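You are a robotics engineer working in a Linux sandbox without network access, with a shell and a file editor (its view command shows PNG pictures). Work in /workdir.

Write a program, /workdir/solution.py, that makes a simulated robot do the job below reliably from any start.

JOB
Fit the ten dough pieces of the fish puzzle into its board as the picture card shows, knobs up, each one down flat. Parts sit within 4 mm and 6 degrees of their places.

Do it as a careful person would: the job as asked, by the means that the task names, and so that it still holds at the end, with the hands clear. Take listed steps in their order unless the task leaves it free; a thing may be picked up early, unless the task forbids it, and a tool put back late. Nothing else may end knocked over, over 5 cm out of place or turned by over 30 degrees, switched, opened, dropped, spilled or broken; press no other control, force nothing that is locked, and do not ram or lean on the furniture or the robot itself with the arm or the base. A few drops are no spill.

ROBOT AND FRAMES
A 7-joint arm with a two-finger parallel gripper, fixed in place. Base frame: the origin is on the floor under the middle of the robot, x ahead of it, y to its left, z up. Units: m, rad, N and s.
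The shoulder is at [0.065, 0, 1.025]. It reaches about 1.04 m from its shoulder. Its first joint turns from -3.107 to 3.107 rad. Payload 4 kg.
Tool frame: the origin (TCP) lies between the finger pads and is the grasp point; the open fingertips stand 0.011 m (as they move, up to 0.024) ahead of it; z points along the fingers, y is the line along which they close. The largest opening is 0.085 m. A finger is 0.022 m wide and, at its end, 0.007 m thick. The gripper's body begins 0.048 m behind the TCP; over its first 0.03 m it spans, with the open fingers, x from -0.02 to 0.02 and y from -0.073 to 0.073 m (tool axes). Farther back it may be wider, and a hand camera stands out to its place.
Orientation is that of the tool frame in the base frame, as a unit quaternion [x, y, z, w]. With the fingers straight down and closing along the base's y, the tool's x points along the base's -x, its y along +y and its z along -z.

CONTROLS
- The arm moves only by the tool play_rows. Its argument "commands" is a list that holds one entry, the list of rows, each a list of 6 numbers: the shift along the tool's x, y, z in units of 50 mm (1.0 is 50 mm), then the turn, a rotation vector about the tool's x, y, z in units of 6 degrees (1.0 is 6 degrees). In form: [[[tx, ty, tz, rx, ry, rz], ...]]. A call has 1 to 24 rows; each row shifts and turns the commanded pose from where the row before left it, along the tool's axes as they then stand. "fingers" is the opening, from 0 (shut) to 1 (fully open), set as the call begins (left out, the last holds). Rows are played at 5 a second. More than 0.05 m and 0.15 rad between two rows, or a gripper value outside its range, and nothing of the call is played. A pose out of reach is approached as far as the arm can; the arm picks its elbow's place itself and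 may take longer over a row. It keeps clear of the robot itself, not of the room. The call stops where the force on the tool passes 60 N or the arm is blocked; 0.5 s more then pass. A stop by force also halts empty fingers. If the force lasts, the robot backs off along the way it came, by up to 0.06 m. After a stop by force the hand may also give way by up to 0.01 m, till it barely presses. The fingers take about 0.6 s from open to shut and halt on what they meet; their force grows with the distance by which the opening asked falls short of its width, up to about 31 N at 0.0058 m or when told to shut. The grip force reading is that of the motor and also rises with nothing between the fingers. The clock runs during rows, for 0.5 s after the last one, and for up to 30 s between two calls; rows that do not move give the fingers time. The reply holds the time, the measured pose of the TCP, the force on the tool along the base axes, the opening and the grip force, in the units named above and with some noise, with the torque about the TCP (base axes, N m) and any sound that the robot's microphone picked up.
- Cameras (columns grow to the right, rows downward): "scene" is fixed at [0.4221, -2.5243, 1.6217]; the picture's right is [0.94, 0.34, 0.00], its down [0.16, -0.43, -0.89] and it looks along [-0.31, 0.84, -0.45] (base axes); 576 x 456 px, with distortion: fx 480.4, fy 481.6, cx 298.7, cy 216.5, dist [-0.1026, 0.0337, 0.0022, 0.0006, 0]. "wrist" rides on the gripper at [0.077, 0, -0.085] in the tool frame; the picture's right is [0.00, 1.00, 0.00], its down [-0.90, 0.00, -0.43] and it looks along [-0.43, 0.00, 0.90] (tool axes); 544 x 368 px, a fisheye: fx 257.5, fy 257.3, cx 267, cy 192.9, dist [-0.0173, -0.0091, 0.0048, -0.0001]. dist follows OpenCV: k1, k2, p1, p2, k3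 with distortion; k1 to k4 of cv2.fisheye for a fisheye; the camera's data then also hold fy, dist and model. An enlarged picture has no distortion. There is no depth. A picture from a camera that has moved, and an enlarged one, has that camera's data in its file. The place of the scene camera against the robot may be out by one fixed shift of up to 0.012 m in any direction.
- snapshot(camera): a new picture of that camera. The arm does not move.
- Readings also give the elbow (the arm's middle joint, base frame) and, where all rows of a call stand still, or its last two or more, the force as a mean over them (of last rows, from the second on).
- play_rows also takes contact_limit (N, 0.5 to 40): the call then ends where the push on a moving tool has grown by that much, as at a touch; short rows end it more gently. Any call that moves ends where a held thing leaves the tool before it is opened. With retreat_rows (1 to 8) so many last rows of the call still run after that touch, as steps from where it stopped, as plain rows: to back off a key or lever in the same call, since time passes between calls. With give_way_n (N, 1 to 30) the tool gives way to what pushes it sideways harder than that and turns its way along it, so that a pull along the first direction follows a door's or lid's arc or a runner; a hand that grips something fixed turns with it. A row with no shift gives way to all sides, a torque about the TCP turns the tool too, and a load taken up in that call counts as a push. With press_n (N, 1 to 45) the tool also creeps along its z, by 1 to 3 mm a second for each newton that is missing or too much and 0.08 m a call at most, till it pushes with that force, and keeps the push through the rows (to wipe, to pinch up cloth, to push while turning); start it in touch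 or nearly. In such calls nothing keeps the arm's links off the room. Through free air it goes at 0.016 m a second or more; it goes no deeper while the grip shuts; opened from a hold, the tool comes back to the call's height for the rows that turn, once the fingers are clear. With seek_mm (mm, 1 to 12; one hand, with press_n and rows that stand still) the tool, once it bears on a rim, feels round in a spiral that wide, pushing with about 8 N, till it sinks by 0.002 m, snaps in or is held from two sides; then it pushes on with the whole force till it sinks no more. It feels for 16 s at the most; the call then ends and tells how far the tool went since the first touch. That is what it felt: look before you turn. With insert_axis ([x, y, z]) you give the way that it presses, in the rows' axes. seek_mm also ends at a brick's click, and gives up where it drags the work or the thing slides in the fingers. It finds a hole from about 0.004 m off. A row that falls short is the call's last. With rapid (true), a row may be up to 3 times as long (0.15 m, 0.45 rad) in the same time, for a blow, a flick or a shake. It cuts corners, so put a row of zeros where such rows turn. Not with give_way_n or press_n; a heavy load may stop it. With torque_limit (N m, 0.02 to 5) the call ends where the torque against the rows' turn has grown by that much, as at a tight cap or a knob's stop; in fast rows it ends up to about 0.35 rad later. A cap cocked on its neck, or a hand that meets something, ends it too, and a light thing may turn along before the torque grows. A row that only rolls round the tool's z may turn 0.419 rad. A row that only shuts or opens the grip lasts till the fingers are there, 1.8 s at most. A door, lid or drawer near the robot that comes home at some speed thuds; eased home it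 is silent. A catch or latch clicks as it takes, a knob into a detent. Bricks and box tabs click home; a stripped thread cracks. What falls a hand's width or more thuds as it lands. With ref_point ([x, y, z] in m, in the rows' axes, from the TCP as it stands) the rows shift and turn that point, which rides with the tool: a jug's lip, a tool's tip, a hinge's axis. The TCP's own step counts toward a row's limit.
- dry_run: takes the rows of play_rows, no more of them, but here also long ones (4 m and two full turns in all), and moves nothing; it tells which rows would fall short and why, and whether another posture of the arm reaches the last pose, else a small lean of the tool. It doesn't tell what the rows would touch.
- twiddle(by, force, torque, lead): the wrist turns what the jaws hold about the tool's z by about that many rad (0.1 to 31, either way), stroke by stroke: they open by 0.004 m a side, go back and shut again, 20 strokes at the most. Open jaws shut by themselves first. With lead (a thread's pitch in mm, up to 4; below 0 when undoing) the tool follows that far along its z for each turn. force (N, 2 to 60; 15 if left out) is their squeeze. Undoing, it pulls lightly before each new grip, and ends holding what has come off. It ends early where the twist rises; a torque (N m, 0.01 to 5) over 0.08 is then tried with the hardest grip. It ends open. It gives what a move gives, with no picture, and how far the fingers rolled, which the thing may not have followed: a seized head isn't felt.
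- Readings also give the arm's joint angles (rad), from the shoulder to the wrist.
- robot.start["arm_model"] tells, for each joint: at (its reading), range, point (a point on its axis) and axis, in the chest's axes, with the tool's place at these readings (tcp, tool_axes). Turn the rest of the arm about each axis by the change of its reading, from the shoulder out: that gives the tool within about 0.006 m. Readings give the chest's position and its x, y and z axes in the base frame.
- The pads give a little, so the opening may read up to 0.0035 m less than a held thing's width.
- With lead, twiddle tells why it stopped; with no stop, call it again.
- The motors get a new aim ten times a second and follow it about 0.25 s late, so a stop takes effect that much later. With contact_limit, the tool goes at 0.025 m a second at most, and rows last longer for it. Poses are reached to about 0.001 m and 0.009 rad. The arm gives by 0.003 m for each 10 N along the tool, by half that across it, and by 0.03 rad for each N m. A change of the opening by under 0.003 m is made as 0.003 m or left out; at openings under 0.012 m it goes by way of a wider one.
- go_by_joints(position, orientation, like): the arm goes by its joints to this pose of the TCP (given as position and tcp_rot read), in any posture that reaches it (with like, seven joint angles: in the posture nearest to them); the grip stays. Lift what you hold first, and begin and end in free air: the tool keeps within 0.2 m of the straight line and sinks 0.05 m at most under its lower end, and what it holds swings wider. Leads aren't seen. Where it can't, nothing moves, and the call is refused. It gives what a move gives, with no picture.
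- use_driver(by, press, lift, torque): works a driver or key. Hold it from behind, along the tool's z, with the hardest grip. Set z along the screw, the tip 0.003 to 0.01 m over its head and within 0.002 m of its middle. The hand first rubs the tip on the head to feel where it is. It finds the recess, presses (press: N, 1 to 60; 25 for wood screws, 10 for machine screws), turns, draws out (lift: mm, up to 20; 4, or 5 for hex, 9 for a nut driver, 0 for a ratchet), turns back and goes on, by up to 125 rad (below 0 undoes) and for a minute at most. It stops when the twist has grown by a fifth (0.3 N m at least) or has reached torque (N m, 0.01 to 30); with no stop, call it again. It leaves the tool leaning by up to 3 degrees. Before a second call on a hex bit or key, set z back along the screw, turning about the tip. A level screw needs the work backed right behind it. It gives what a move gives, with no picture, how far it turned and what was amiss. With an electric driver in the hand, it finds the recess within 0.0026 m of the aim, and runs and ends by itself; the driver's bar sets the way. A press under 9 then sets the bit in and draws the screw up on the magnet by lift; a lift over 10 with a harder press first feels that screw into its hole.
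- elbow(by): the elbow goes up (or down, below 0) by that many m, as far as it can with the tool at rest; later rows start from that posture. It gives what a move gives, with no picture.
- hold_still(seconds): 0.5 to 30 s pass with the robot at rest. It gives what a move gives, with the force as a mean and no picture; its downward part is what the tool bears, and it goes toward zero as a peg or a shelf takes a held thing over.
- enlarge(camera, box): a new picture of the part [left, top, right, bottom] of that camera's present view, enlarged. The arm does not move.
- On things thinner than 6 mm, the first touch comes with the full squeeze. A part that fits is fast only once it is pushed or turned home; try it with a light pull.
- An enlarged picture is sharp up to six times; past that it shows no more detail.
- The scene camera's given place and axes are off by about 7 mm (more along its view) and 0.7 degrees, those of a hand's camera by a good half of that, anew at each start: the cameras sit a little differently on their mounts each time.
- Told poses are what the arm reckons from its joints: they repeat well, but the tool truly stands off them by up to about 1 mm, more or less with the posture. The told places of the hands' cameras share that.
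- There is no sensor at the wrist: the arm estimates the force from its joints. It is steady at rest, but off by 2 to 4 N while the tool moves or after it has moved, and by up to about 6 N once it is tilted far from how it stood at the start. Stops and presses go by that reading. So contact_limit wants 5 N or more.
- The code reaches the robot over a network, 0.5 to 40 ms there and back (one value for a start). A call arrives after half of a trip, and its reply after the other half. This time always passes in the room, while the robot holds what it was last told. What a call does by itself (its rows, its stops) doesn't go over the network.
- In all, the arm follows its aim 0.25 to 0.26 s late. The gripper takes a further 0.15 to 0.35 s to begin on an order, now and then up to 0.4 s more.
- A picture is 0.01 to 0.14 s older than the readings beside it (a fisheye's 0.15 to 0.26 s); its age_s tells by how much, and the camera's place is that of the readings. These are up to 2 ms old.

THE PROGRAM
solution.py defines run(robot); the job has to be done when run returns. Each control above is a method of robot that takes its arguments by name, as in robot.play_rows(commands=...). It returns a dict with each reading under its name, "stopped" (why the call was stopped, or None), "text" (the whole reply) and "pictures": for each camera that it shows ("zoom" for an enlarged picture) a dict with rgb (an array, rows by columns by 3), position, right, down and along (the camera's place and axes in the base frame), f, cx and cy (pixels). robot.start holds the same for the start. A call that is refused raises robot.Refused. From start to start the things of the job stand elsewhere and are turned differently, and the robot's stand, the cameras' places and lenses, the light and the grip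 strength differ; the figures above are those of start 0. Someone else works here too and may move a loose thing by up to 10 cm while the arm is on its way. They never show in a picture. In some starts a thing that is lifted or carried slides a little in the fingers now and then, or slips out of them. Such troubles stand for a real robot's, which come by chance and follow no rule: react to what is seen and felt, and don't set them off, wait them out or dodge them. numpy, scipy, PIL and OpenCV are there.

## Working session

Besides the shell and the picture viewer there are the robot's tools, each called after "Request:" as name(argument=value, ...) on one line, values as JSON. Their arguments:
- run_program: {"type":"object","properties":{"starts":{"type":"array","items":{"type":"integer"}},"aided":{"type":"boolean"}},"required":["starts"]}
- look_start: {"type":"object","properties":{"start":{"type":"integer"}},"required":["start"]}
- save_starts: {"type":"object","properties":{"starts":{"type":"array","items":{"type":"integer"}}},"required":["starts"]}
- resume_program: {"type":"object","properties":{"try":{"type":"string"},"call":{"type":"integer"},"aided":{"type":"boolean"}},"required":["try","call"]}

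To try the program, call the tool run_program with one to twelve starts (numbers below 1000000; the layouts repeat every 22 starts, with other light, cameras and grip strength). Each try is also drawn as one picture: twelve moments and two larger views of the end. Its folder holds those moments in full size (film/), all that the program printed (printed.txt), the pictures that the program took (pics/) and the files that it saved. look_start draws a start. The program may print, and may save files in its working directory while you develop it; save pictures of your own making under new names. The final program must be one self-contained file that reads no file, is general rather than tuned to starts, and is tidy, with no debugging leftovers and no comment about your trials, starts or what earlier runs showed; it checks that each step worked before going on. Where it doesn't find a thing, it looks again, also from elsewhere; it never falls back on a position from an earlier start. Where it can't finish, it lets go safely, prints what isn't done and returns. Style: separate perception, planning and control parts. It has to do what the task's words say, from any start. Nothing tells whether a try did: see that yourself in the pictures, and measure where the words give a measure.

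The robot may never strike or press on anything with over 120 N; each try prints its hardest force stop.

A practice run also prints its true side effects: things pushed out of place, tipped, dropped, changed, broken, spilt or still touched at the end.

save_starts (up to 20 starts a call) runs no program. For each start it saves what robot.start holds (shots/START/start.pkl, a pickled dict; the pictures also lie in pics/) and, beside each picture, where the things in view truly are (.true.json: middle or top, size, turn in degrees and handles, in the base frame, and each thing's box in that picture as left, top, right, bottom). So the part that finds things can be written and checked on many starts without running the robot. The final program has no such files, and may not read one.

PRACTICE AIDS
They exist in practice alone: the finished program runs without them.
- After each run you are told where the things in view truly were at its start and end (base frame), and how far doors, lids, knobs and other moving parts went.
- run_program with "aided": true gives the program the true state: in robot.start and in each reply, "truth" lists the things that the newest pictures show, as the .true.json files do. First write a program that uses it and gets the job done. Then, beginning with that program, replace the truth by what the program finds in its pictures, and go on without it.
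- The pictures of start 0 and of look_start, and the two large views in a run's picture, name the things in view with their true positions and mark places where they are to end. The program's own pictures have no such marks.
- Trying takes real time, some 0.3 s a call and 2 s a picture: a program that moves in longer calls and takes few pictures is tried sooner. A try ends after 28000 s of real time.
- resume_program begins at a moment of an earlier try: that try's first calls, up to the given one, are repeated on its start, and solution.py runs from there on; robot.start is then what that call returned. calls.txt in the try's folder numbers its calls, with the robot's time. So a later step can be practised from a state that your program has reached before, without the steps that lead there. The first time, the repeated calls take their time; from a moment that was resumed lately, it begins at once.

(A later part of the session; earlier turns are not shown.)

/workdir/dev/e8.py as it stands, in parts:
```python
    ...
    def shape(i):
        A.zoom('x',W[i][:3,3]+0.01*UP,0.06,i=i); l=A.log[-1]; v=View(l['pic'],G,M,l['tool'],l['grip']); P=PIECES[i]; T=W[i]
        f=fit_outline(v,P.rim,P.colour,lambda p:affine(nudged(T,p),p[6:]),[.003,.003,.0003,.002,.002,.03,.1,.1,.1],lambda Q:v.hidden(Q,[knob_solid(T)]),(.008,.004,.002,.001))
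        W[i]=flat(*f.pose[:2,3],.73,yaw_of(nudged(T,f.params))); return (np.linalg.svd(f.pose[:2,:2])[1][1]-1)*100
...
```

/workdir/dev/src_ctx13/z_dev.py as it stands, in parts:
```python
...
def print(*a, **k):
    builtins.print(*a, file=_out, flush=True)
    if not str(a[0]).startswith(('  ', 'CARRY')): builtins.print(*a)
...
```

```bash
cd /workdir && cat src/c_planning.py
```

```text
# ======================================================================
# Planning
# ======================================================================

TRAVEL_RISE = 43 * MM    # of the grip point over the tallest piece, empty or with a piece
SPOT_HEIGHT = 35 * MM    # over a knob, for the last look at it
HOVER = 15.5 * MM        # of a piece over its seat, just clear of its neighbours
# Places for a view of the whole table, the most useful first: azimuth, radius, height, turn and tilt (degrees, m).
OVERVIEWS = ((0, 0.52, 0.37, 0, 23), (-20, 0.5, 0.27, 0, 23), (0, 0.45, 0.32, 0, 0), (15, 0.5, 0.27, 0, 23),
             (0, 0.42, 0.22, 90, 10), (0, 0.42, 0.22, -90, 10), (0, 0.65, 0.36, 0, 35))


class Stance(namedtuple("Stance", "point yaw tilt bank", defaults=[0.0])):
    """A hand pose, given by the point where a held knob's middle is.

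    The camera sits on the side opposite to `yaw`.  A positive `tilt` about the
    closing axis points the fingers toward the camera's side and leaves the pads upright.
    `bank` is the slope of the closing axis.
    """

    def pose(self):
        ahead = np.array([np.cos(self.yaw), np.sin(self.yaw), 0])
        axes = turn(self.bank * ahead) @ np.c_[-ahead, np.cross(UP, ahead), -UP] @ turn([0, self.tilt, 0])
        # The lowest corner of the fingertips stays a fixed way under the knob's middle.
        across = -4 * MM * np.clip(self.tilt / (20 * DEG), -1, 1)
        corner = (FINGER_HALF_WIDTH - abs(across)) * abs(np.sin(self.tilt))
        depth = (9.5 * MM - corner) / np.cos(self.tilt)
        return frame(self.point - axes @ [across, 0, FINGERTIP - depth], axes)

    def at(self, point):
        return self._replace(point=np.array(point, float))

    def raised(self, by):
        return self.at(self.point + by * UP)

    def backed(self, by):
        return self.at(self.point - by * self.pose()[:3, 2])

    def level(self, z):
        return self.at([*self.point[:2], z])

    def toward(self, other, share):
        return Stance(*(a + share * (b - a) for a, b in zip(self, other)))

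    def gap(self, other):
        """How far another stance is: distance and angle."""
        return np.linalg.norm(other.point - self.point), np.linalg.norm(np.subtract(other[1:], self[1:]))

    def bringing(self, local, target):
        """The stance turned the same way that has a point of the tool frame at a target."""
        return self.at(self.point + target - carry_points(self.pose(), local))

    def moving(self, hold, goal):
        """The nearest stance that has a held piece at a level pose."""
        held = self.pose() @ hold.pose
        up = held[:3, 2] @ hand_axes(self.pose())
        tilt = self.tilt - np.arctan2(up[0], up[2])
        turned = Stance(self.point, self.yaw + wrap(yaw_of(goal) - yaw_of(held)), tilt)
        return turned.bringing(hold.pose[:3, 3], goal[:3, 3])


def best_seat(piece, shape, scene):
    """The pose in the board's frame that leaves a held piece the most room on all sides."""
    own = hull(piece.outline, carry_outline(shape, piece.outline))
    samples = np.concatenate([rim_samples(outline, 2 * MM, 4 * MM)[0] for outline in
                              (piece.outline, carry_outline(shape, piece.outline))])
    samples = samples[depth_in(own, samples) < 1.5 * MM]
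    others = [carry_outline(scene.seated[other] @ scene.shapes[other] if other in scene.seated else other.place,
                            other.outline) for other in PIECES if other is not piece]

    def pose_at(x):
        return nudged(piece.place, np.array([x[0], x[1], 0, 0, 0, x[2] / piece.radius]) * MM)

    def crowding(x):
        points = carry_outline(pose_at(x), samples)
        room = np.min([depth_in(RECESS, points)] + [-depth_in(other, points) for other in others], 0)
        return np.r_[np.exp(-room / MM), 0.2 * x]

    def slopes(x):
        return np.array([crowding(x + 0.01 * axis) - crowding(x - 0.01 * axis) for axis in np.eye(3)]).T / 0.02

    return pose_at(least_squares(crowding, np.zeros(3), slopes, bounds=(-1.5, 1.5), xtol=0.01, max_nfev=10).x)


def bulge(piece, shape, direction):
    """How far a piece of some shape stands out of its own outline when it is squashed along a direction."""
    squashed = carry_outline(shape + squash(direction, GRIP_SQUASH), piece.outline)
    return max(-depth_in(piece.outline, rim_samples(squashed, 2 * MM, 0.1 * piece.radius)[0]).min(), 0)


# One carry: its cost, the stances at both ends, and the pose on the table it ends at (None: the seat).
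Carry = namedtuple("Carry", "cost start end stopover")


class Planner:
    """Chooses hand poses and ways that the arm reaches, clear of the room and the card."""

    TILTS = np.array([-10, 0, 8, 16, 24, 32, 40, 48, 55]) * DEG
    YAWS = np.arange(0, 360, 10) * DEG
    SEAT_TILT = 33 * DEG     # beyond it the fingers would meet the neighbours' knobs
    BANK = 38 * DEG          # beyond it the knuckles would

    def __init__(self, start, scene, camera_in_tool):
        model = start["arm_model"]
        points = np.array(model["point"])
        self.shoulder = points[1] + start["chest position"]
        self.upper_arm = np.linalg.norm(points[3] - points[1])
        self.forearm = np.linalg.norm(points[5] - points[3])
        self.hand = np.linalg.norm(model["tcp"] - points[5])
        self.scene = scene
        self.eye = camera_in_tool[:3, 3]
        self.missed = []     # stances that the arm did not get to

    # ---- the arm's reach ----

    def azimuth(self, point):
        return np.arctan2(*(point - self.shoulder)[1::-1])

    def radius(self, point):
        return np.linalg.norm((point - self.shoulder)[:2])

    def around(self, azimuth, radius, z):
        return np.r_[self.shoulder[:2] + radius * np.array([np.cos(azimuth), np.sin(azimuth)]), z]

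    def unwound(self, point, yaw):
        """The same direction, counted so that the last joint stays inside its range."""
        middle = self.azimuth(point) - np.pi
        return middle + wrap(yaw - middle)

    def facing(self, point, turned=0.0, tilt=0.0):
        """A stance with the camera on the far side, or turned away from that by an angle."""
        return Stance(np.array(point, float), self.azimuth(point) - np.pi + turned, tilt)

    def stance_of(self, pose):
        """The stance of a tool pose."""
        ahead = hand_axes(pose)[:, 0]
        yaw = self.unwound(pose[:3, 3], np.arctan2(ahead[1], ahead[0]))
        tilt = np.arctan2(-pose[:3, 2] @ ahead, -pose[:3, 0] @ ahead)
        return Stance(np.zeros(3), yaw, tilt, np.arcsin(pose[2, 1])).bringing(np.zeros(3), pose[:3, 3])

    def raised_elbow(self, pose):
        """The wrist and the highest place of the elbow for a tool pose."""
        wrist = pose[:3, 3] - self.hand * pose[:3, 2]
        span = np.linalg.norm(wrist - self.shoulder)
        along = (wrist - self.shoulder) / span
        foot = (span ** 2 + self.upper_arm ** 2 - self.forearm ** 2) / (2 * span)
        rise = np.sqrt(max(self.upper_arm ** 2 - foot ** 2, 0))
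        return wrist, self.shoulder + foot * along + rise * unit(UP - along[2] * along)

    def card_room(self, points):
        """How far points are from the card and the space behind it."""
        if self.scene.card is None:
            return np.ones(len(points))
        x, y, z = carry_points(np.linalg.inv(self.scene.card), points).T
        before = z * np.sin(CARD_LEAN) - y * np.cos(CARD_LEAN)
        return np.max([abs(x) - CARD_HALF_WIDTH, z - CARD_HEIGHT, before], 0)

    def clearance(self, pose):
        """The least room between the hand and the card or what may stand beside and behind the table."""
        centres, table = carry_points(pose, HAND[:, :3]), self.scene.table
        room = self.card_room(centres)
        if table is not None:
            x, y, _ = carry_points(np.linalg.inv(table), centres).T
            room = np.minimum(room, np.minimum(TABLE_HALF[0] - abs(x), TABLE_HALF[1] - y) + 15 * MM)
        return (room - HAND[:, 3]).min()

    def strain(self, stance):
        """How awkward a stance is; infinite where it is out of reach or too near to something."""
        pose = stance.pose()
        wrist, elbow = self.raised_elbow(pose)
        spare = self.upper_arm + self.forearm - np.linalg.norm(wrist - self.shoulder)
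        if not 0.014 < spare < 0.44:
            return np.inf
        forearm, fingers = unit(wrist - elbow), pose[:3, 2]
        bend = np.arccos(forearm @ fingers)
        hinge = unit(np.cross(fingers, forearm))
        roll = np.arctan2(-np.cross(hinge, pose[:3, 1]) @ fingers, hinge @ pose[:3, 1])
        plain_roll = np.pi + stance.yaw - self.azimuth(wrist)
        roll = abs(plain_roll + wrap(roll - plain_roll))
        room = self.clearance(pose)
        if roll > 2.75 or not 0.25 < bend < 1.9 or room < 0:
            return np.inf
        excess = np.array([(0.06 - spare) / 0.03, (roll - 2.0) / 0.5, (bend - 1.6) / 0.3,
                           (0.65 - bend) / 0.15, (0.04 - room) / 0.02])
        misses = sum(np.less(stance.gap(other), (0.07, 25 * DEG)).all() for other in self.missed)
        return (np.maximum(excess, 0) ** 2).sum() + 6 * misses

    # ---- ways ----

    def home(self):
        """A stance high over the table, and joint angles near to the arm's usual posture there."""
        azimuth = 0.0 if self.scene.table is None else self.azimuth(self.scene.table[:3, 3])
        return self.facing(self.around(azimuth, 0.45, TABLE_HEIGHT + 0.32)), (azimuth, 0.5, 0, 1.3, 0, 1.4, 0)

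    def hubs(self, start, end):
        """Stances by way of which the hand may go from one stance to another."""
        middle = (start.point + end.point) / 2
        centre = middle if self.scene.table is None else self.scene.table[:3, 3]
        height = max(start.point[2], end.point[2]) + 0.025
        points = [np.r_[stance.point[:2], height] for stance in (start, end)]
        points += [self.around(self.azimuth(near), radius, height)
                   for near in (centre, middle) for radius in (0.42, 0.56, 0.72)]
        yaws = [start.yaw, end.yaw] + [self.facing(centre, turned * DEG).yaw for turned in (-70, 70)]
        tilts = [start.tilt, start.tilt - 16 * DEG] if self.scene.hold else [start.tilt, end.tilt, 0.0]
        hubs = [Stance(point, yaw, tilt) for point in points for yaw in yaws for tilt in tilts]
        return [hub for hub in hubs if np.isfinite(self.strain(hub))]

    def route(self, start, end):
        """Waypoints from one stance to another along which the arm and a held piece have room."""
        allowed = max([cost for cost in map(self.strain, (start, end)) if np.isfinite(cost)], default=0)
        tightest = min(self.clearance(start.pose()), self.clearance(end.pose()), 0.02)
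        needed = min(*self.card_room(np.array([start.point, end.point])), 0.07 if self.scene.hold else 0.04)

        def length(first, second):
            return np.dot((3, 0.2), first.gap(second))

        def toll(first, second):
            shares = np.linspace(0, 1, int(length(first, second) / 0.08) + 4)[1:-1]
            stances = [first.toward(second, share) for share in shares]
            worst = min(max(map(self.strain, stances)) - allowed, 30)
            short = max(tightest - min(self.clearance(stance.pose()) for stance in stances),
                        needed - self.card_room(np.array([stance.point for stance in stances])).min())
            return max(worst, 0) + 2000 * max(short - 2 * MM, 0)

        # A best-first search; a leg's toll is worked out only once its turn has come.
        stops = [start, end, *self.hubs(start, end)]
        queue, reached = [(0.0, 0.0, True, [0])], set()
        while True:
            rank, cost, tolled, way = heappop(queue)
            if way[-1] in reached:
                continue
            here = stops[way[-1]]
            if not tolled:
                extra = toll(stops[way[-2]], here)
                heappush(queue, (rank + extra, cost + extra, True, way))
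            elif here is end:
                if cost > 6: print("   ROUTE cost", round(cost, 1), len(way) - 1)  #D
                return [stops[number] for number in way[1:]]
            else:
                reached.add(way[-1])
                for number, stop in enumerate(stops):
                    further = cost + length(here, stop) + 0.4
                    heappush(queue, (further + length(stop, end), further, False, way + [number]))

    def stages(self, start, way):
        """More waypoints on a way, so that the hand never turns far against the arm: that swings the elbow out."""
        for first, second in zip([start] + way, way):
            twist = second.yaw - first.yaw - wrap(self.azimuth(second.point) - self.azimuth(first.point))
            count = int(abs(twist) / (35 * DEG)) + 1
            yield from (first.toward(second, share) for share in np.arange(1, count + 1) / count)

    # ---- looking ----

    def eased(self, stance):
        """The stance, or one nearer to the robot if it is awkward."""
        inward = -unit((stance.point - self.shoulder) * (1, 1, 0))
        return min((stance.at(stance.point + by * inward) for by in np.arange(0, 0.2, 0.01)),
                   key=lambda trial: self.strain(trial) + 30 * np.linalg.norm(trial.point - stance.point))

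    def overview(self, table, place):
        """The stance at one of the places from which the whole table is seen."""
        aside, radius, rise, turned, tilt = place
        point = self.around(self.azimuth(table[:3, 3]) + aside * DEG, radius, TABLE_HEIGHT + rise)
        return self.eased(self.facing(point, turned * DEG, tilt * DEG))

    def calibration_stances(self):
        """Stances over the board that differ in turn, tilt and height."""
        ways = ((0, 24, 0.16), (-90, 0, 0.14), (-90, 24, 0.2), (0, 0, 0.12), (90, 0, 0.2), (90, 24, 0.14))
        for turned, tilt, rise in ways:
            yield self.eased(self.facing(self.scene.board[:3, 3] + rise * UP, turned * DEG, tilt * DEG))

    def lookout(self, point, distance, like, slant=0.0, aside=0.0):
        """A stance whose camera sees a point past the fingers, at a slant from above.

        If it can be, it is turned by `aside`, either way, from another stance.
        """
        sight = self.eye + distance * np.array([-np.sin(12 * DEG), 0, np.cos(12 * DEG)])
        wanted = 12 * DEG + slant
        trials = [Stance(point, self.unwound(point, like.yaw + by), tilt).bringing(sight, point)
                  for by in np.arange(0, 360, 20) * DEG for tilt in wanted + np.array([0, -10, 10, 20, 35]) * DEG]
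        return min(trials, key=lambda trial: self.strain(trial) + ((trial.tilt - wanted) / (8 * DEG)) ** 2
                   + (0.5 + aside) * (abs(trial.yaw - like.yaw) - aside) ** 2)

    # ---- carrying ----

    def grip_costs(self, pose, yaws):
        """The cost of working at a piece's pose for each yaw (rows) and tilt (columns)."""
        point = knob_of(pose)
        costs = np.array([[self.strain(Stance(point, self.unwound(point, yaw), tilt))
                           for tilt in self.TILTS] for yaw in yaws])
        sideways = pose[1, 2] * np.cos(yaws) - pose[0, 2] * np.sin(yaws)
        return costs + ((self.TILTS - 18 * DEG) / (25 * DEG)) ** 2 + (sideways[:, None] / (5 * DEG)) ** 2

    def transfer(self, source, goal, costs, stopover=None):
        """The best carry from one pose to another, given the costs of the grips at the first."""
        start, end = knob_of(source), knob_of(goal)
        turned = self.YAWS + yaw_of(goal) - yaw_of(source)
        turning = self.unwound(end, turned) - self.unwound(start, self.YAWS)
        costs = costs + self.grip_costs(goal, turned) + 0.1 * turning[:, None] ** 2
        row, column = np.unravel_index(costs.argmin(), costs.shape)
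        return Carry(costs[row, column], Stance(start, self.unwound(start, self.YAWS[row]), self.TILTS[column]),
                     Stance(end, self.unwound(end, turned[row]), self.TILTS[column]), stopover)

    def closing_lines(self, pose):
        """The line along which the fingers close for each yaw, in the frame of a piece at a pose."""
        yaws = self.YAWS - yaw_of(pose)
        return np.c_[-np.sin(yaws), np.cos(yaws), np.zeros(len(yaws))]

    def pick_costs(self, piece, source):
        """Like the grip costs; a grip that would deepen a dent costs more."""
        widths = np.array([self.scene.width(piece, line) for line in self.closing_lines(source)])
        return self.grip_costs(source, self.YAWS) + (widths.max() - widths[:, None]) / 0.08

    def seating(self, piece, source, shunned=()):
        """The best carry of a piece into its seat.  Closing lines that are `shunned` cost more."""
        lines = self.closing_lines(source)
        bulges = np.array([bulge(piece, self.scene.shapes[piece], line) for line in lines])
        extra = (bulges ** 2 - bulges.min() ** 2) / (0.6 * MM) ** 2
        extra += sum(1.5 * (abs(lines @ line) > 0.95) for line in shunned)
        costs = self.pick_costs(piece, source) + extra[:, None]
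        costs[:, self.TILTS > self.SEAT_TILT] = np.inf
        return self.transfer(source, self.scene.board @ piece.place, costs)

    def free_spot(self, piece, near):
        """A bare place on the table, easy to reach and near a point, where a piece can be laid down."""
        scene = self.scene
        x, y = np.meshgrid(*(np.linspace(0.09 - half, half - 0.09, 36) for half in TABLE_HALF))
        local = np.c_[x.ravel(), y.ravel()]
        spots = at_height(carry_outline(scene.table, local), scene.height)
        rooms = [(TABLE_HALF - abs(local)).min(1) - 0.02, self.card_room(spots) - 0.02,
                 [scene.board_gap(spot) for spot in spots]]
        rooms += [np.linalg.norm(spots - pose[:3, 3], axis=1) - other.radius
                  for other, pose in scene.loose.items() if other is not piece]
        short = np.maximum(piece.radius + 0.02 - np.min(rooms, 0), 0)
        awkward = np.array([self.radius(spot) - 0.5 for spot in spots])
        costs = (short / 0.005) ** 2 + (awkward / 0.06) ** 2 + 4 * np.linalg.norm(spots - near, axis=1)
        return spots[costs.argmin()]

    def laying_down(self, piece, source):
        """The best carry of a piece to a free spot, from which it is then easy to seat."""
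        spot = self.free_spot(piece, source[:3, 3])
        costs = self.pick_costs(piece, source)
        options = []
        for yaw in np.arange(0, 360, 60) * DEG:
            goal = flat(*spot, yaw_of(self.scene.board) + yaw)
            carry = self.transfer(source, goal, costs, goal)
            if np.isfinite(carry.cost):
                options.append(carry._replace(cost=carry.cost + min(self.seating(piece, goal).cost, 50)))
        return min(options, key=lambda carry: carry.cost, default=None)

    def setting_down(self, stance):
        """A stance near the present one and a pose on the table for the piece that is held."""
        spot = self.free_spot(self.scene.hold.piece, stance.point)
        goals = [flat(*spot, yaw) for yaw in self.YAWS]
        ends = [stance.moving(self.scene.hold, goal) for goal in goals]
        ends = [end._replace(yaw=self.unwound(spot, end.yaw)) for end in ends]
        return min(zip(ends, goals), key=lambda pair: self.strain(pair[0]) + 0.3 * (pair[0].yaw - stance.yaw) ** 2)

    def edge_grip(self, piece, source):
        """The best way to take a tipped piece by both faces, at its raised edge.

        Between the two stances the open fingers swing it up about its lowest corner, into line with the pads.
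        """
        outline = carry_outline(self.scene.shapes[piece], piece.outline)
        normals = edge_normals(outline)
        pivot = min(carry_points(source, piece.corners), key=lambda corner: corner[2])
        options = []
        for closing, tilt, most in product((source[:3, 2], -source[:3, 2]), self.TILTS, np.linspace(0, self.BANK, 5)):
            yaw = self.unwound(pivot, np.arctan2(-closing[0], closing[1]))
            slope = np.arcsin(closing[2])
            bank = np.clip(slope, -most, most)
            outward = unit(-Stance(pivot, yaw, tilt, slope).pose()[:3, 2] @ source[:3, :2])
            edge = 1 / (normals @ outward / (normals * outline).sum(1)).max()
            point = np.r_[max(edge - 3 * MM, 19 * MM) * outward, PIECE_TOP / 2]
            swing = turn((bank - slope) * np.array([np.cos(yaw), np.sin(yaw), 0]))
            swung = frame(pivot, swing) @ frame(-pivot) @ source
            start, end = (Stance(carry_points(pose, point), yaw, tilt, bank) for pose in (source, swung))
            cost = self.strain(start) + (tilt / (15 * DEG)) ** 2 + ((bank - slope) / (12 * DEG)) ** 2
            options.append(Carry(cost, start, end, swung))
        return min(options, key=lambda carry: carry.cost)

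    def tipping_back(self, stance):
        """A stance near the present one that stands a piece held by its faces on the table, leaning knob up."""
        piece, pose, shape = self.scene.hold
        spot = self.free_spot(piece, stance.point)
        ends = [Stance(spot, self.unwound(spot, yaw), stance.tilt, np.sign(pose[1, 2]) * self.BANK)
                .bringing(pose[:3, 3], spot) for yaw in self.YAWS]
        lowest = carry_points(ends[0].pose() @ pose @ shape, piece.corners)[:, 2].min()
        return min((end.raised(self.scene.height + MM - lowest) for end in ends),
                   key=lambda end: self.strain(end) + 0.3 * (end.yaw - stance.yaw) ** 2)

    def carry(self, piece, shunned):
        """The next carry of a loose piece: straight into its seat if that is easy, else by way of the table."""
        source = self.scene.loose[piece]
        if tipped(source):
            carry = self.edge_grip(piece, source)
            return carry if np.isfinite(carry.cost) else None
        options = [self.seating(piece, source, shunned)] if self.scene.on_table(piece) else []
        if not options or options[0].cost > 9:
            detour = self.laying_down(piece, source)
            options += [detour._replace(cost=detour.cost + 5)] if detour else []
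        best = min(options, key=lambda carry: carry.cost, default=None)
        return best if best and np.isfinite(best.cost) else None
```

```bash
cd /workdir && ls runs/093_start140/pics | grep png | sed 's/.png//' | sort -n | tail -40 | tr '\n' ' '; cat dev/base.py; cat dev/t106.py
```

```text
1159_zoom 1160_zoom 1161_zoom 1166_wrist 1170_wrist 1174_wrist 1178_wrist 1182_wrist 1188_zoom 1194_zoom 1209_zoom 1217_zoom 1218_zoom 1219_zoom 1220_zoom 1221_zoom 1222_zoom 1223_zoom 1224_zoom 1225_zoom 1226_zoom 1231_wrist 1235_wrist 1239_wrist 1243_wrist 1251_wrist 1256_wrist 1260_zoom 1266_zoom 1279_zoom 1287_zoom 1288_zoom 1289_zoom 1290_zoom 1291_zoom 1292_zoom 1293_zoom 1294_zoom 1295_zoom 1296_zoom import sys,time,glob,pickle; sys.path.insert(0,'/workdir')
import numpy as np
K=np.array([1e3,1e3,1e3,57.3,57.3,57.3])
for f in ('src/a_model.py','src/b1_view.py','src/b2_chart.py','src/b3_scene.py','src/c_planning.py'): exec(open('/workdir/'+f).read())
_h=open('/workdir/dev/x_head.py').read(); exec(_h[_h.index('def truth_pose'):])
np.set_printoptions(precision=2,suppress=True,linewidth=190,legacy='1.25')
def show(s): return f"{np.round(s.fit.params*np.r_[K,100],2)} {s.fit.support:.2f} {s.fit.length}+{s.fit.extra}"
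def load(run):
    run=glob.glob('/workdir/runs/'+run)[0]
    L=pickle.load(open(run+'/log.pkl','rb')); W={}
    for l in L:
        class A: truth=l['truth']
        old=dict(W); upd(A,W); l['W']=dict(W); l['fresh']={k for k in W if W[k] is not old.get(k)}
    return L
def view_of(L,i):
    l=L[i]; p=dict(l['pic']); p['rgb']=cv2.imdecode(p['rgb'],1)
    c=camera_pose(p); return View(p,l['gains'],l.get('told',c),l['mount'],l['tool'],l['grip'])
def scene_of(L,i):
    d=L[i]['scene']; s=Scene(); s.height=d['height']; s.table=d['table'][0] if isinstance(d['table'],tuple) else d['table']; s.card=d['card']; s.board=d['board']
    s.hold=d['hold'] and Hold(PIECES[d['hold'][0]],*d['hold'][1:])
    for k in ('loose','seated','shapes','pinched'): setattr(s,k,{PIECES[j]:v for j,v in d[k].items()})
    return s
def image(v,k=1): return cv2.resize(np.uint8(np.clip(v.rgb*1.2,0,255)),None,fx=k,fy=k)
def save(name,ims,cols=3):
    h=max(i.shape[0] for i in ims); w=max(i.shape[1] for i in ims); rows=-(-len(ims)//cols); o=np.zeros((rows*h,min(cols,len(ims))*w,3),np.uint8)
    for n,i in enumerate(ims): o[n//cols*h:n//cols*h+i.shape[0],n%cols*w:n%cols*w+i.shape[1]]=i
    cv2.imwrite(name,o[...,::-1])
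def draw(v,rim,pose,solids=(),board=None,im=None,k=1):
    if im is None: im=image(v,k)
    P=carry_points(pose,rim.silhouette(carry_points(np.linalg.inv(pose),v.eye))[0]); h=v.hidden(P,solids)
    if board is not None: h|=v.sunken(P,board)
    for q,hh in zip(v.pixels(P),h):
        if abs(q).max()<5000: cv2.circle(im,tuple(np.int32((q*k+(k-1)/2)*16)),14,(255,0,255) if hh else (0,255,255),-1,cv2.LINE_AA,4)
    return im
def edges(v,rim,colour,pose,obscured,reach=1,im=None,k=1):
    """yellow: expected silhouette, green: agreeing edges, red: others"""
    if im is None: im=image(v,k)
    P=carry_points(pose,rim.silhouette(carry_points(np.linalg.inv(pose),v.eye))[0]); out=rim.silhouette(carry_points(np.linalg.inv(pose),v.eye))[1]@np.linalg.inv(pose[:3,:3])
    h=obscured(v,P+0.8*MM*out); t=Trace(v,Feature(rim,colour,obscured),pose,reach*MM)
    def dot(q,c):
        if abs(q).max()<5000: cv2.circle(im,tuple(np.int32((q*k+(k-1)/2)*16)),20,c,-1,cv2.LINE_AA,4)
    for q,hh in zip(v.pixels(P),h):
        if not hh: dot(q,(0,0,0))
    if len(t.edges):
        for q,m,tol in zip(t.edges,t.misses(pose),t.tolerance): dot(q,(0,255,255) if abs(m)<1.8*tol else (255,0,255))
    return im
def piece_edges(S,v,piece,pose,shape,**k):
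    sol=S.solids(v,but=piece)+[knob_solid(pose)]
    return edges(v,piece.rim,piece.colour,pose@shape,lambda v,p:v.hidden(p,sol)|v.sunken(p,S.board),**k)
def board_edges(S,v,pose,**k):
    sol=S.solids(v); return edges(v,BOARD_RIM,'wood',pose,lambda v,p:v.hidden(p,sol),**k)

def cases_of(runs,word):
    for r in runs:
      for d in sorted(glob.glob('/workdir/runs/'+r)):
        L=load(d.split('/')[-1]); seen=set()
        for t in open(d+'/out.txt').read().split('\n'):
            w=t.split()
            if w and w[0]=='pic': i=int(w[1])
            if w and w[0]==word and i not in seen: seen.add(i); yield d.split('/')[-1],L,i,t

def layout(s):
    d=pickle.load(open('/workdir/dev/layouts.pkl','rb'))[s]; sc=Scene(); sc.table=d['table'][0]; sc.card=d['card']; sc.board=d['board']
    sc.loose={PIECES[i]:v for i,v in d['loose'].items()}
    return sc,Planner(d['start'],sc,frame((0.0767,0,-0.0847)))
PAL=np.array([(160,180,140),(255,255,255),(200,150,90),(255,255,0),(255,120,0),(255,0,0),(255,130,180),(0,160,0),(0,80,255),(130,0,200)],np.uint8)
def labels(v): return PAL[classify(cv2.blur(v.rgb,(3,3)),v.ceiling)]
TABLE_RGB=np.array(SURFACES['table'],float)
exec(open('/workdir/dev/base.py').read())
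import json
d='/workdir/runs/088_start106/pics/'
def pic(n,kind='wrist'):
    p=json.load(open(d+f'{n:03d}_{kind}.json')); p['rgb']=cv2.imread(d+f'{n:03d}_{kind}.png')[...,::-1].copy(); return p
st=pickle.load(open('/workdir/shots/1008/start.pkl','rb'))
in_tool=np.linalg.inv(tool_pose(st))@camera_pose(st['pictures']['wrist'])
g=table_balance(pic(11)['rgb'])
def view(n,kind='wrist'):
    p=pic(n,kind); c=camera_pose(p); return View(p,g,c,np.eye(4),c@np.linalg.inv(in_tool),0.028)
sc=Scene(); pl=Planner(st,sc,in_tool)
vs=[view(11),view(16)]
sc.table=find_table(vs,pl.shoulder); print(sc.table[:3,3],yaw_of(sc.table)/DEG)
sc.find_board(vs[0]); print(sc.board[:3,3],yaw_of(sc.board)/DEG)
sc.card=find_card(vs[0],sc.table,sc.board); print(sc.card[:3,3],yaw_of(sc.card)/DEG)
fin=PIECES[9]; mid=(fin.outline.min(0)+fin.outline.max(0))/2
P=flat(0.173,0.491,0.73,-76*DEG)@frame(np.r_[-mid,0]); sc.loose[fin]=P
print('table local',carry_points(np.linalg.inv(sc.table),P[:3,3]))
print('pick finite',np.isfinite(pl.pick_costs(fin,P)).sum())
print('seating',pl.seating(fin,P).cost); ld=pl.laying_down(fin,P); print('lay',ld and ld.cost)
for p in PIECES[:9]: sc.seated[p]=p.place
print(pl.carry(fin,[]), sc.blocked(fin))
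def chart_im(views,poses):
    ch=Chart(views,np.r_[views[0].eye[:2],TABLE_HEIGHT],0.8,8*MM); im=np.where(ch.labels[...,None]<0,0,PAL[ch.labels]).astype(np.uint8); im=cv2.resize(im,None,fx=3,fy=3,interpolation=0)
    for pose,c in poses:
        q=(carry_outline(pose,rectangle(TABLE_HALF))-ch.points[0,0,:2])/ch.cell*3+1
        cv2.polylines(im,[np.int32(q)],True,c,1)
    sco=[(round(float(ch.match(TABLE_STENCIL,y*DEG).score),2)) for y in range(0,180,15)]; print(sco)
    return im[::-1]
g0=table_balance(pic(1)['rgb']); p=pic(1); c=camera_pose(p); v0=View(p,g0,c,np.eye(4),c@np.linalg.inv(in_tool),0.085)
ims=[]
for vv in ([v0],vs[:1],vs):
    t=find_table(vv,pl.shoulder); print(t[:3,3],yaw_of(t)/DEG); ims.append(chart_im(vv,[(t,(255,0,0))]))
save('/tmp/v.png',ims)
```

```bash
cd /workdir && python - <<'E'
import cv2,numpy as np,json
d='runs/093_start140/pics/'
ims=[]
for n in (1188,1194,1209,1260,1266,1279):
    im=cv2.imread(d+f'{n}_zoom.png'); print(n,im.shape)
    s=420/max(im.shape[:2]); im=cv2.resize(im,None,fx=s,fy=s); o=np.zeros((420,420,3),np.uint8); o[:im.shape[0],:im.shape[1]]=im; ims.append(o)
cv2.imwrite('/tmp/v.png',np.vstack([np.hstack(ims[:3]),np.hstack(ims[3:])]))
E
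cat src/b2_chart.py
```

```text
1188 (544, 544, 3)
1194 (544, 544, 3)
1209 (544, 544, 3)
1260 (544, 544, 3)
1266 (544, 544, 3)
1279 (544, 544, 3)


class Chart:
    """The colour labels of one or more views, laid out on a square of a level plane; -1 is unseen or all glare."""

    def __init__(self, views, centre, half, cell, solids=()):
        self.cell = cell
        steps = np.arange(-half, half + cell / 2, cell)
        x, y = np.meshgrid(centre[0] + steps, centre[1] + steps)
        self.points = np.stack([x, y, np.full_like(x, centre[2])], -1)
        self.labels = np.full(x.shape, -1)
        for view in views:
            pixels = view.pixels(self.points)
            rgb = cv2.GaussianBlur(view.sample(pixels), (0, 0), 0.7)
            fresh = view.inside(pixels) & (self.labels < 0) & (rgb < view.ceiling).any(-1)
            fresh[fresh] = ~view.hidden(self.points[fresh], solids)
            self.labels[fresh] = classify(rgb[fresh], view.ceiling)

    def patches(self, colour, least_area, bridge):
        """The points of each connected patch of a colour, largest first; gaps of up to `bridge` cells are closed."""
        mask = cv2.morphologyEx(np.uint8(self.labels == LABEL[colour]), cv2.MORPH_CLOSE, np.ones((bridge, bridge)))
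        _, numbers, stats, _ = cv2.connectedComponentsWithStats(mask, connectivity=4)
        areas = stats[1:, cv2.CC_STAT_AREA] * self.cell ** 2
        return [self.points[numbers == k + 1] for k in np.argsort(-areas) if areas[k] > least_area]

    def match(self, stencil, yaw):
        """The score (-1 to 1) and the pose of the place where a stencil fits best.

        The stencil lists, for each colour, polygons painted one over the other with a weight:
        positive (is that colour), negative (is not) or 0 (may be either).
        """
        rotation = turn(yaw * UP)[:2, :2]
        total, most = 0, 0
        for colour, polygons in stencil.items():
            polygons = [(outline @ rotation.T / self.cell, weight) for outline, weight in polygons]
            half = int(max(abs(outline).max() for outline, _ in polygons)) + 1
            kernel = np.zeros((2 * half + 1,) * 2, np.float32)
            for outline, weight in polygons:
                cv2.fillPoly(kernel, [np.int32(np.round((outline + half) * 16))], weight, shift=4)
            evidence = np.float32(2 * (self.labels == LABEL[colour]) - 1 + (self.labels < 0))
            total = total + cv2.filter2D(evidence, -1, kernel, borderType=cv2.BORDER_CONSTANT)
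            most += abs(kernel).sum()
        best = np.unravel_index(total.argmax(), total.shape)
        return Match(total[best] / most, flat(*self.points[best], yaw))


Match = namedtuple("Match", "score pose")


def best_of(matches):
    return max(matches, key=lambda match: match.score, default=Match(-1.0, None))


def strip(left, right, near, far):
    return np.array([(left, near), (right, near), (right, far), (left, far)])


TABLE_STENCIL = dict(
    table=[(grown(rectangle(TABLE_HALF), margin * MM), weight)
           for margin, weight in ((60, -1), (8, 0), (-8, 1), (-60, 0))],
    white=[(grown(rectangle(TABLE_HALF), -60 * MM), -0.2)])
BOARD_STENCIL = dict(
    wood=[(rectangle(BOARD_HALF), 1), (RECESS, -1)],
    table=[(grown(rectangle(BOARD_HALF), 0.02), 1), (grown(rectangle(BOARD_HALF), 0.004), 0)])
CARD_STENCIL = dict(
    white=[(strip(-0.168, 0.168, 0.001, 0.010), 0.5)],
    wood=[(strip(-0.145, 0.145, 0.022, 0.032), 2)],
    table=[(strip(-0.19, 0.19, -0.012, 0.012), 1), (strip(-0.174, 0.174, -0.003, 0.02), 0)])


def find_table(views, shoulder):
    """The pose of the table top, with its y axis pointing away from the robot."""
    chart = Chart(views, np.r_[views[0].eye[:2], TABLE_HEIGHT], 0.8, 8 * MM)
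    score, pose = best_of(chart.match(TABLE_STENCIL, yaw) for yaw in np.arange(0, 180, 1.5) * DEG)
    if score < 0.15:
        return None
    return pose if pose[:2, 1] @ (pose[:3, 3] - shoulder)[:2] > 0 else pose @ frame(axes=turn(np.pi * UP))


def find_card(views, table, board):
    """The middle of the card's lower edge, where it stands on the table.  The board's edge looks much like it."""
    solids = [prism(board, rectangle(BOARD_HALF), 0, BOARD_TOP)]
    charts = [Chart([view], table[:3, 3], 0.5, 4 * MM, solids) for view in views]
    match = best_of(chart.match(CARD_STENCIL, yaw_of(table) + yaw)
                    for chart in charts for yaw in np.arange(-30, 31, 2) * DEG)
    return match.pose if match.score > 0.5 else None


def card_solid(card):
    leaning = card @ frame(axes=turn([-CARD_LEAN, 0, 0]))
    return prism(leaning, rectangle((CARD_HALF_WIDTH, 4 * MM)), 0, CARD_HEIGHT / np.cos(CARD_LEAN))


def match_board(view, centre, half, yaws, solids):
    chart = Chart([view], centre + BOARD_TOP * UP, half, 5 * MM, solids)
    match = best_of(chart.match(BOARD_STENCIL, yaw) for yaw in yaws)
    return Match(match.score, nudged(match.pose, np.r_[-BOARD_TOP * UP, 0, 0, 0]))


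def match_piece(view, outline, colour, around, solids):
    """The best fitting turns of a piece that lies level near a point, best first."""
    top = around + PIECE_TOP * UP
    chart = Chart([view], top, 0.07, 2 * MM, solids)
    parallax = (view.eye - top)[:2] / (view.eye - top)[2]
    matches = []
    for yaw in np.arange(0, 360, 5) * DEG:
        toward_eye = parallax @ turn(yaw * UP)[:2, :2]
        body = hull(outline, outline + PIECE_TOP * toward_eye)
        knob = rectangle((KNOB_RADIUS, KNOB_RADIUS))
        knob = hull(knob, knob - (KNOB_MIDDLE - PIECE_TOP) * toward_eye)
        stencil = [(grown(body, 7 * MM), -1), (grown(body, -chart.cell / 2), 1), (knob, 0)]
        score, pose = chart.match({colour: stencil}, yaw)
        matches.append(Match(score, flat(*pose[:2, 3], around[2], yaw)))
    peaks = [match for before, match, after in zip(matches[-1:] + matches, matches, matches[1:] + matches)
             if before.score <= match.score >= after.score]
    return sorted(peaks, key=lambda match: -match.score)


def match_solid(eyes, patches, corners):
    """Poses, in any attitude, in which a convex solid covers the patch that each eye sees on a level plane.

    A match's score is the mean miss of its silhouettes in mm, negated.
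    """
    angles = np.arange(0, 360, 15) * DEG
    directions = np.c_[np.cos(angles), np.sin(angles)]
    extents = np.array([(patch[:, :2] @ directions.T).max(0) for patch in patches])
    level, middle = patches[0][0, 2], corners.mean(0)

    def misses(points):
        shadows = [eye + (points - eye) * (eye[2] - level) / (eye[2] - points[..., 2:]) for eye in eyes]
        return (np.stack([(shadow[..., :2] @ directions.T).max(-2) for shadow in shadows], -2) - extents) / MM

    sights = unit(np.array([patch.mean(0) for patch in patches]) - eyes)
    across = np.eye(3) - sights[:, :, None] * sights[:, None]
    centre = np.linalg.lstsq(across.sum(0), np.einsum("nij,nj->i", across, eyes), rcond=None)[0]
    attitudes = Rotation.random(6000, 0).as_matrix()
    rough = misses(centre + (corners - middle) @ attitudes.transpose(0, 2, 1))
    rough -= rough @ directions @ directions.T * 2 / len(angles)    # whatever a shift would mend

    def refined(attitude):
        def pose_at(x):
            return nudged(frame(centre, attitude), x) @ frame(-middle)

        def errors(x):
            miss = misses(carry_points(pose_at(x), corners)).ravel() - 1    # the corners are rounded
            return np.where(miss > 0, 0.6 * miss, miss)                     # and a part may be hidden

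        solution = least_squares(errors, np.zeros(6), loss="soft_l1", x_scale=np.repeat([MM, 0.03], 3), max_nfev=25)
        return Match(-abs(solution.fun).mean(), pose_at(solution.x))

    # A flat solid looks much alike when it is turned in its own plane, or turned over.
    matches = [refined(attitude) for attitude in attitudes[np.argsort(abs(rough).mean((1, 2)))[:25]]]
    best = best_of(matches).pose[:3, :3]
    return matches + [refined(best @ turn([over, 0, 0]) @ turn(angle * UP))
                      for over in (0, np.pi) for angle in angles[::2]]
```

View /tmp/v.png

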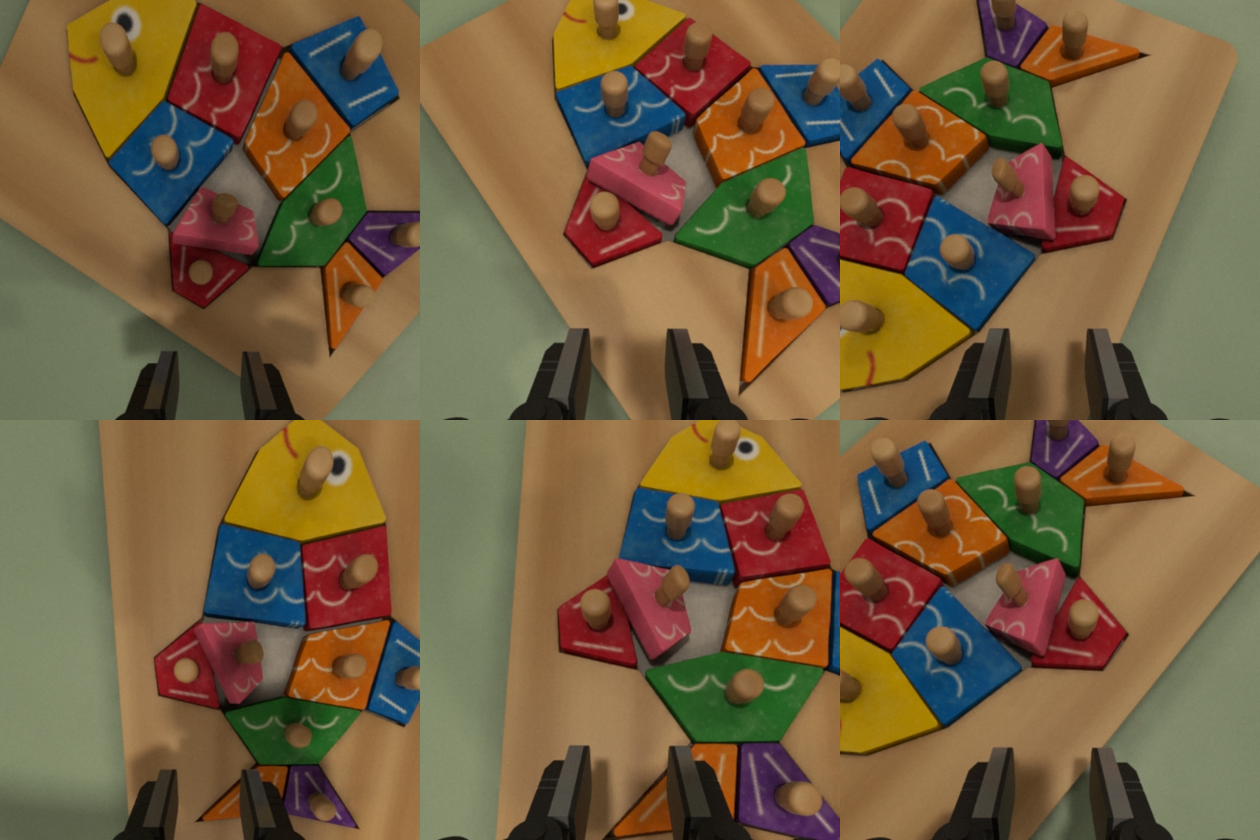

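```bash
cd /workdir && python - <<'E'
exec(open('/workdir/dev/base.py').read())
import json,os
d='runs/093_start140/pics/'
ns=sorted((int(f.split('_')[0]),f[:-4]) for f in os.listdir(d) if f.endswith('zoom.png'))
out=[]
for n,f in ns:
    im=cv2.imread(d+f+'.png').astype(float)
    b,g,r=im[...,0],im[...,1],im[...,2]
    m=(r>1.45*g)&(b>1.1*g)&(r>1.3*b)&(g>0.38*r)
    h,w=m.shape; c=m[h//4:3*h//4,w//4:3*w//4].mean()
    if c>0.12: out.append((n,round(c,2)))
print(out)
E
head -3 runs/093_start140/calls.txt; cat runs/093_start140/pics/1188_zoom.json | head -c 900
```

```text
[(79, 0.25), (87, 0.41), (397, 0.22), (459, 0.2), (1094, 0.12)]
1 0.0 s snapshot
2 2.3 s play_rows
3 4.2 s play_rows
{"position": [0.4685, 0.3529, 0.9423], "right": [0.9743, -0.2254, 0.0003], "down": [-0.2192, -0.9467, 0.236], "along": [-0.0529, -0.23, -0.9717], "f": 361.1, "cx": 270.5, "cy": 416.6, "age_s": 0.18}
```

```bash
cd /workdir && python - <<'E'
import cv2,numpy as np,json,os
d='runs/093_start140/pics/'
ns=sorted((int(f.split('_')[0]),f[:-4]) for f in os.listdir(d) if f.endswith('zoom.png'))
ims=[]
for n,f in ns:
    if not 330<n<720: continue
    im=cv2.imread(d+f+'.png'); im=cv2.resize(im,(150,150),interpolation=cv2.INTER_AREA); cv2.putText(im,str(n),(3,14),0,0.5,(255,255,255),1); ims.append(im)
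print(len(ims))
while len(ims)%10: ims.append(ims[0]*0)
cv2.imwrite('/tmp/v.png',np.vstack([np.hstack(ims[i:i+10]) for i in range(0,len(ims),10)]))
E
```

```text
50
```

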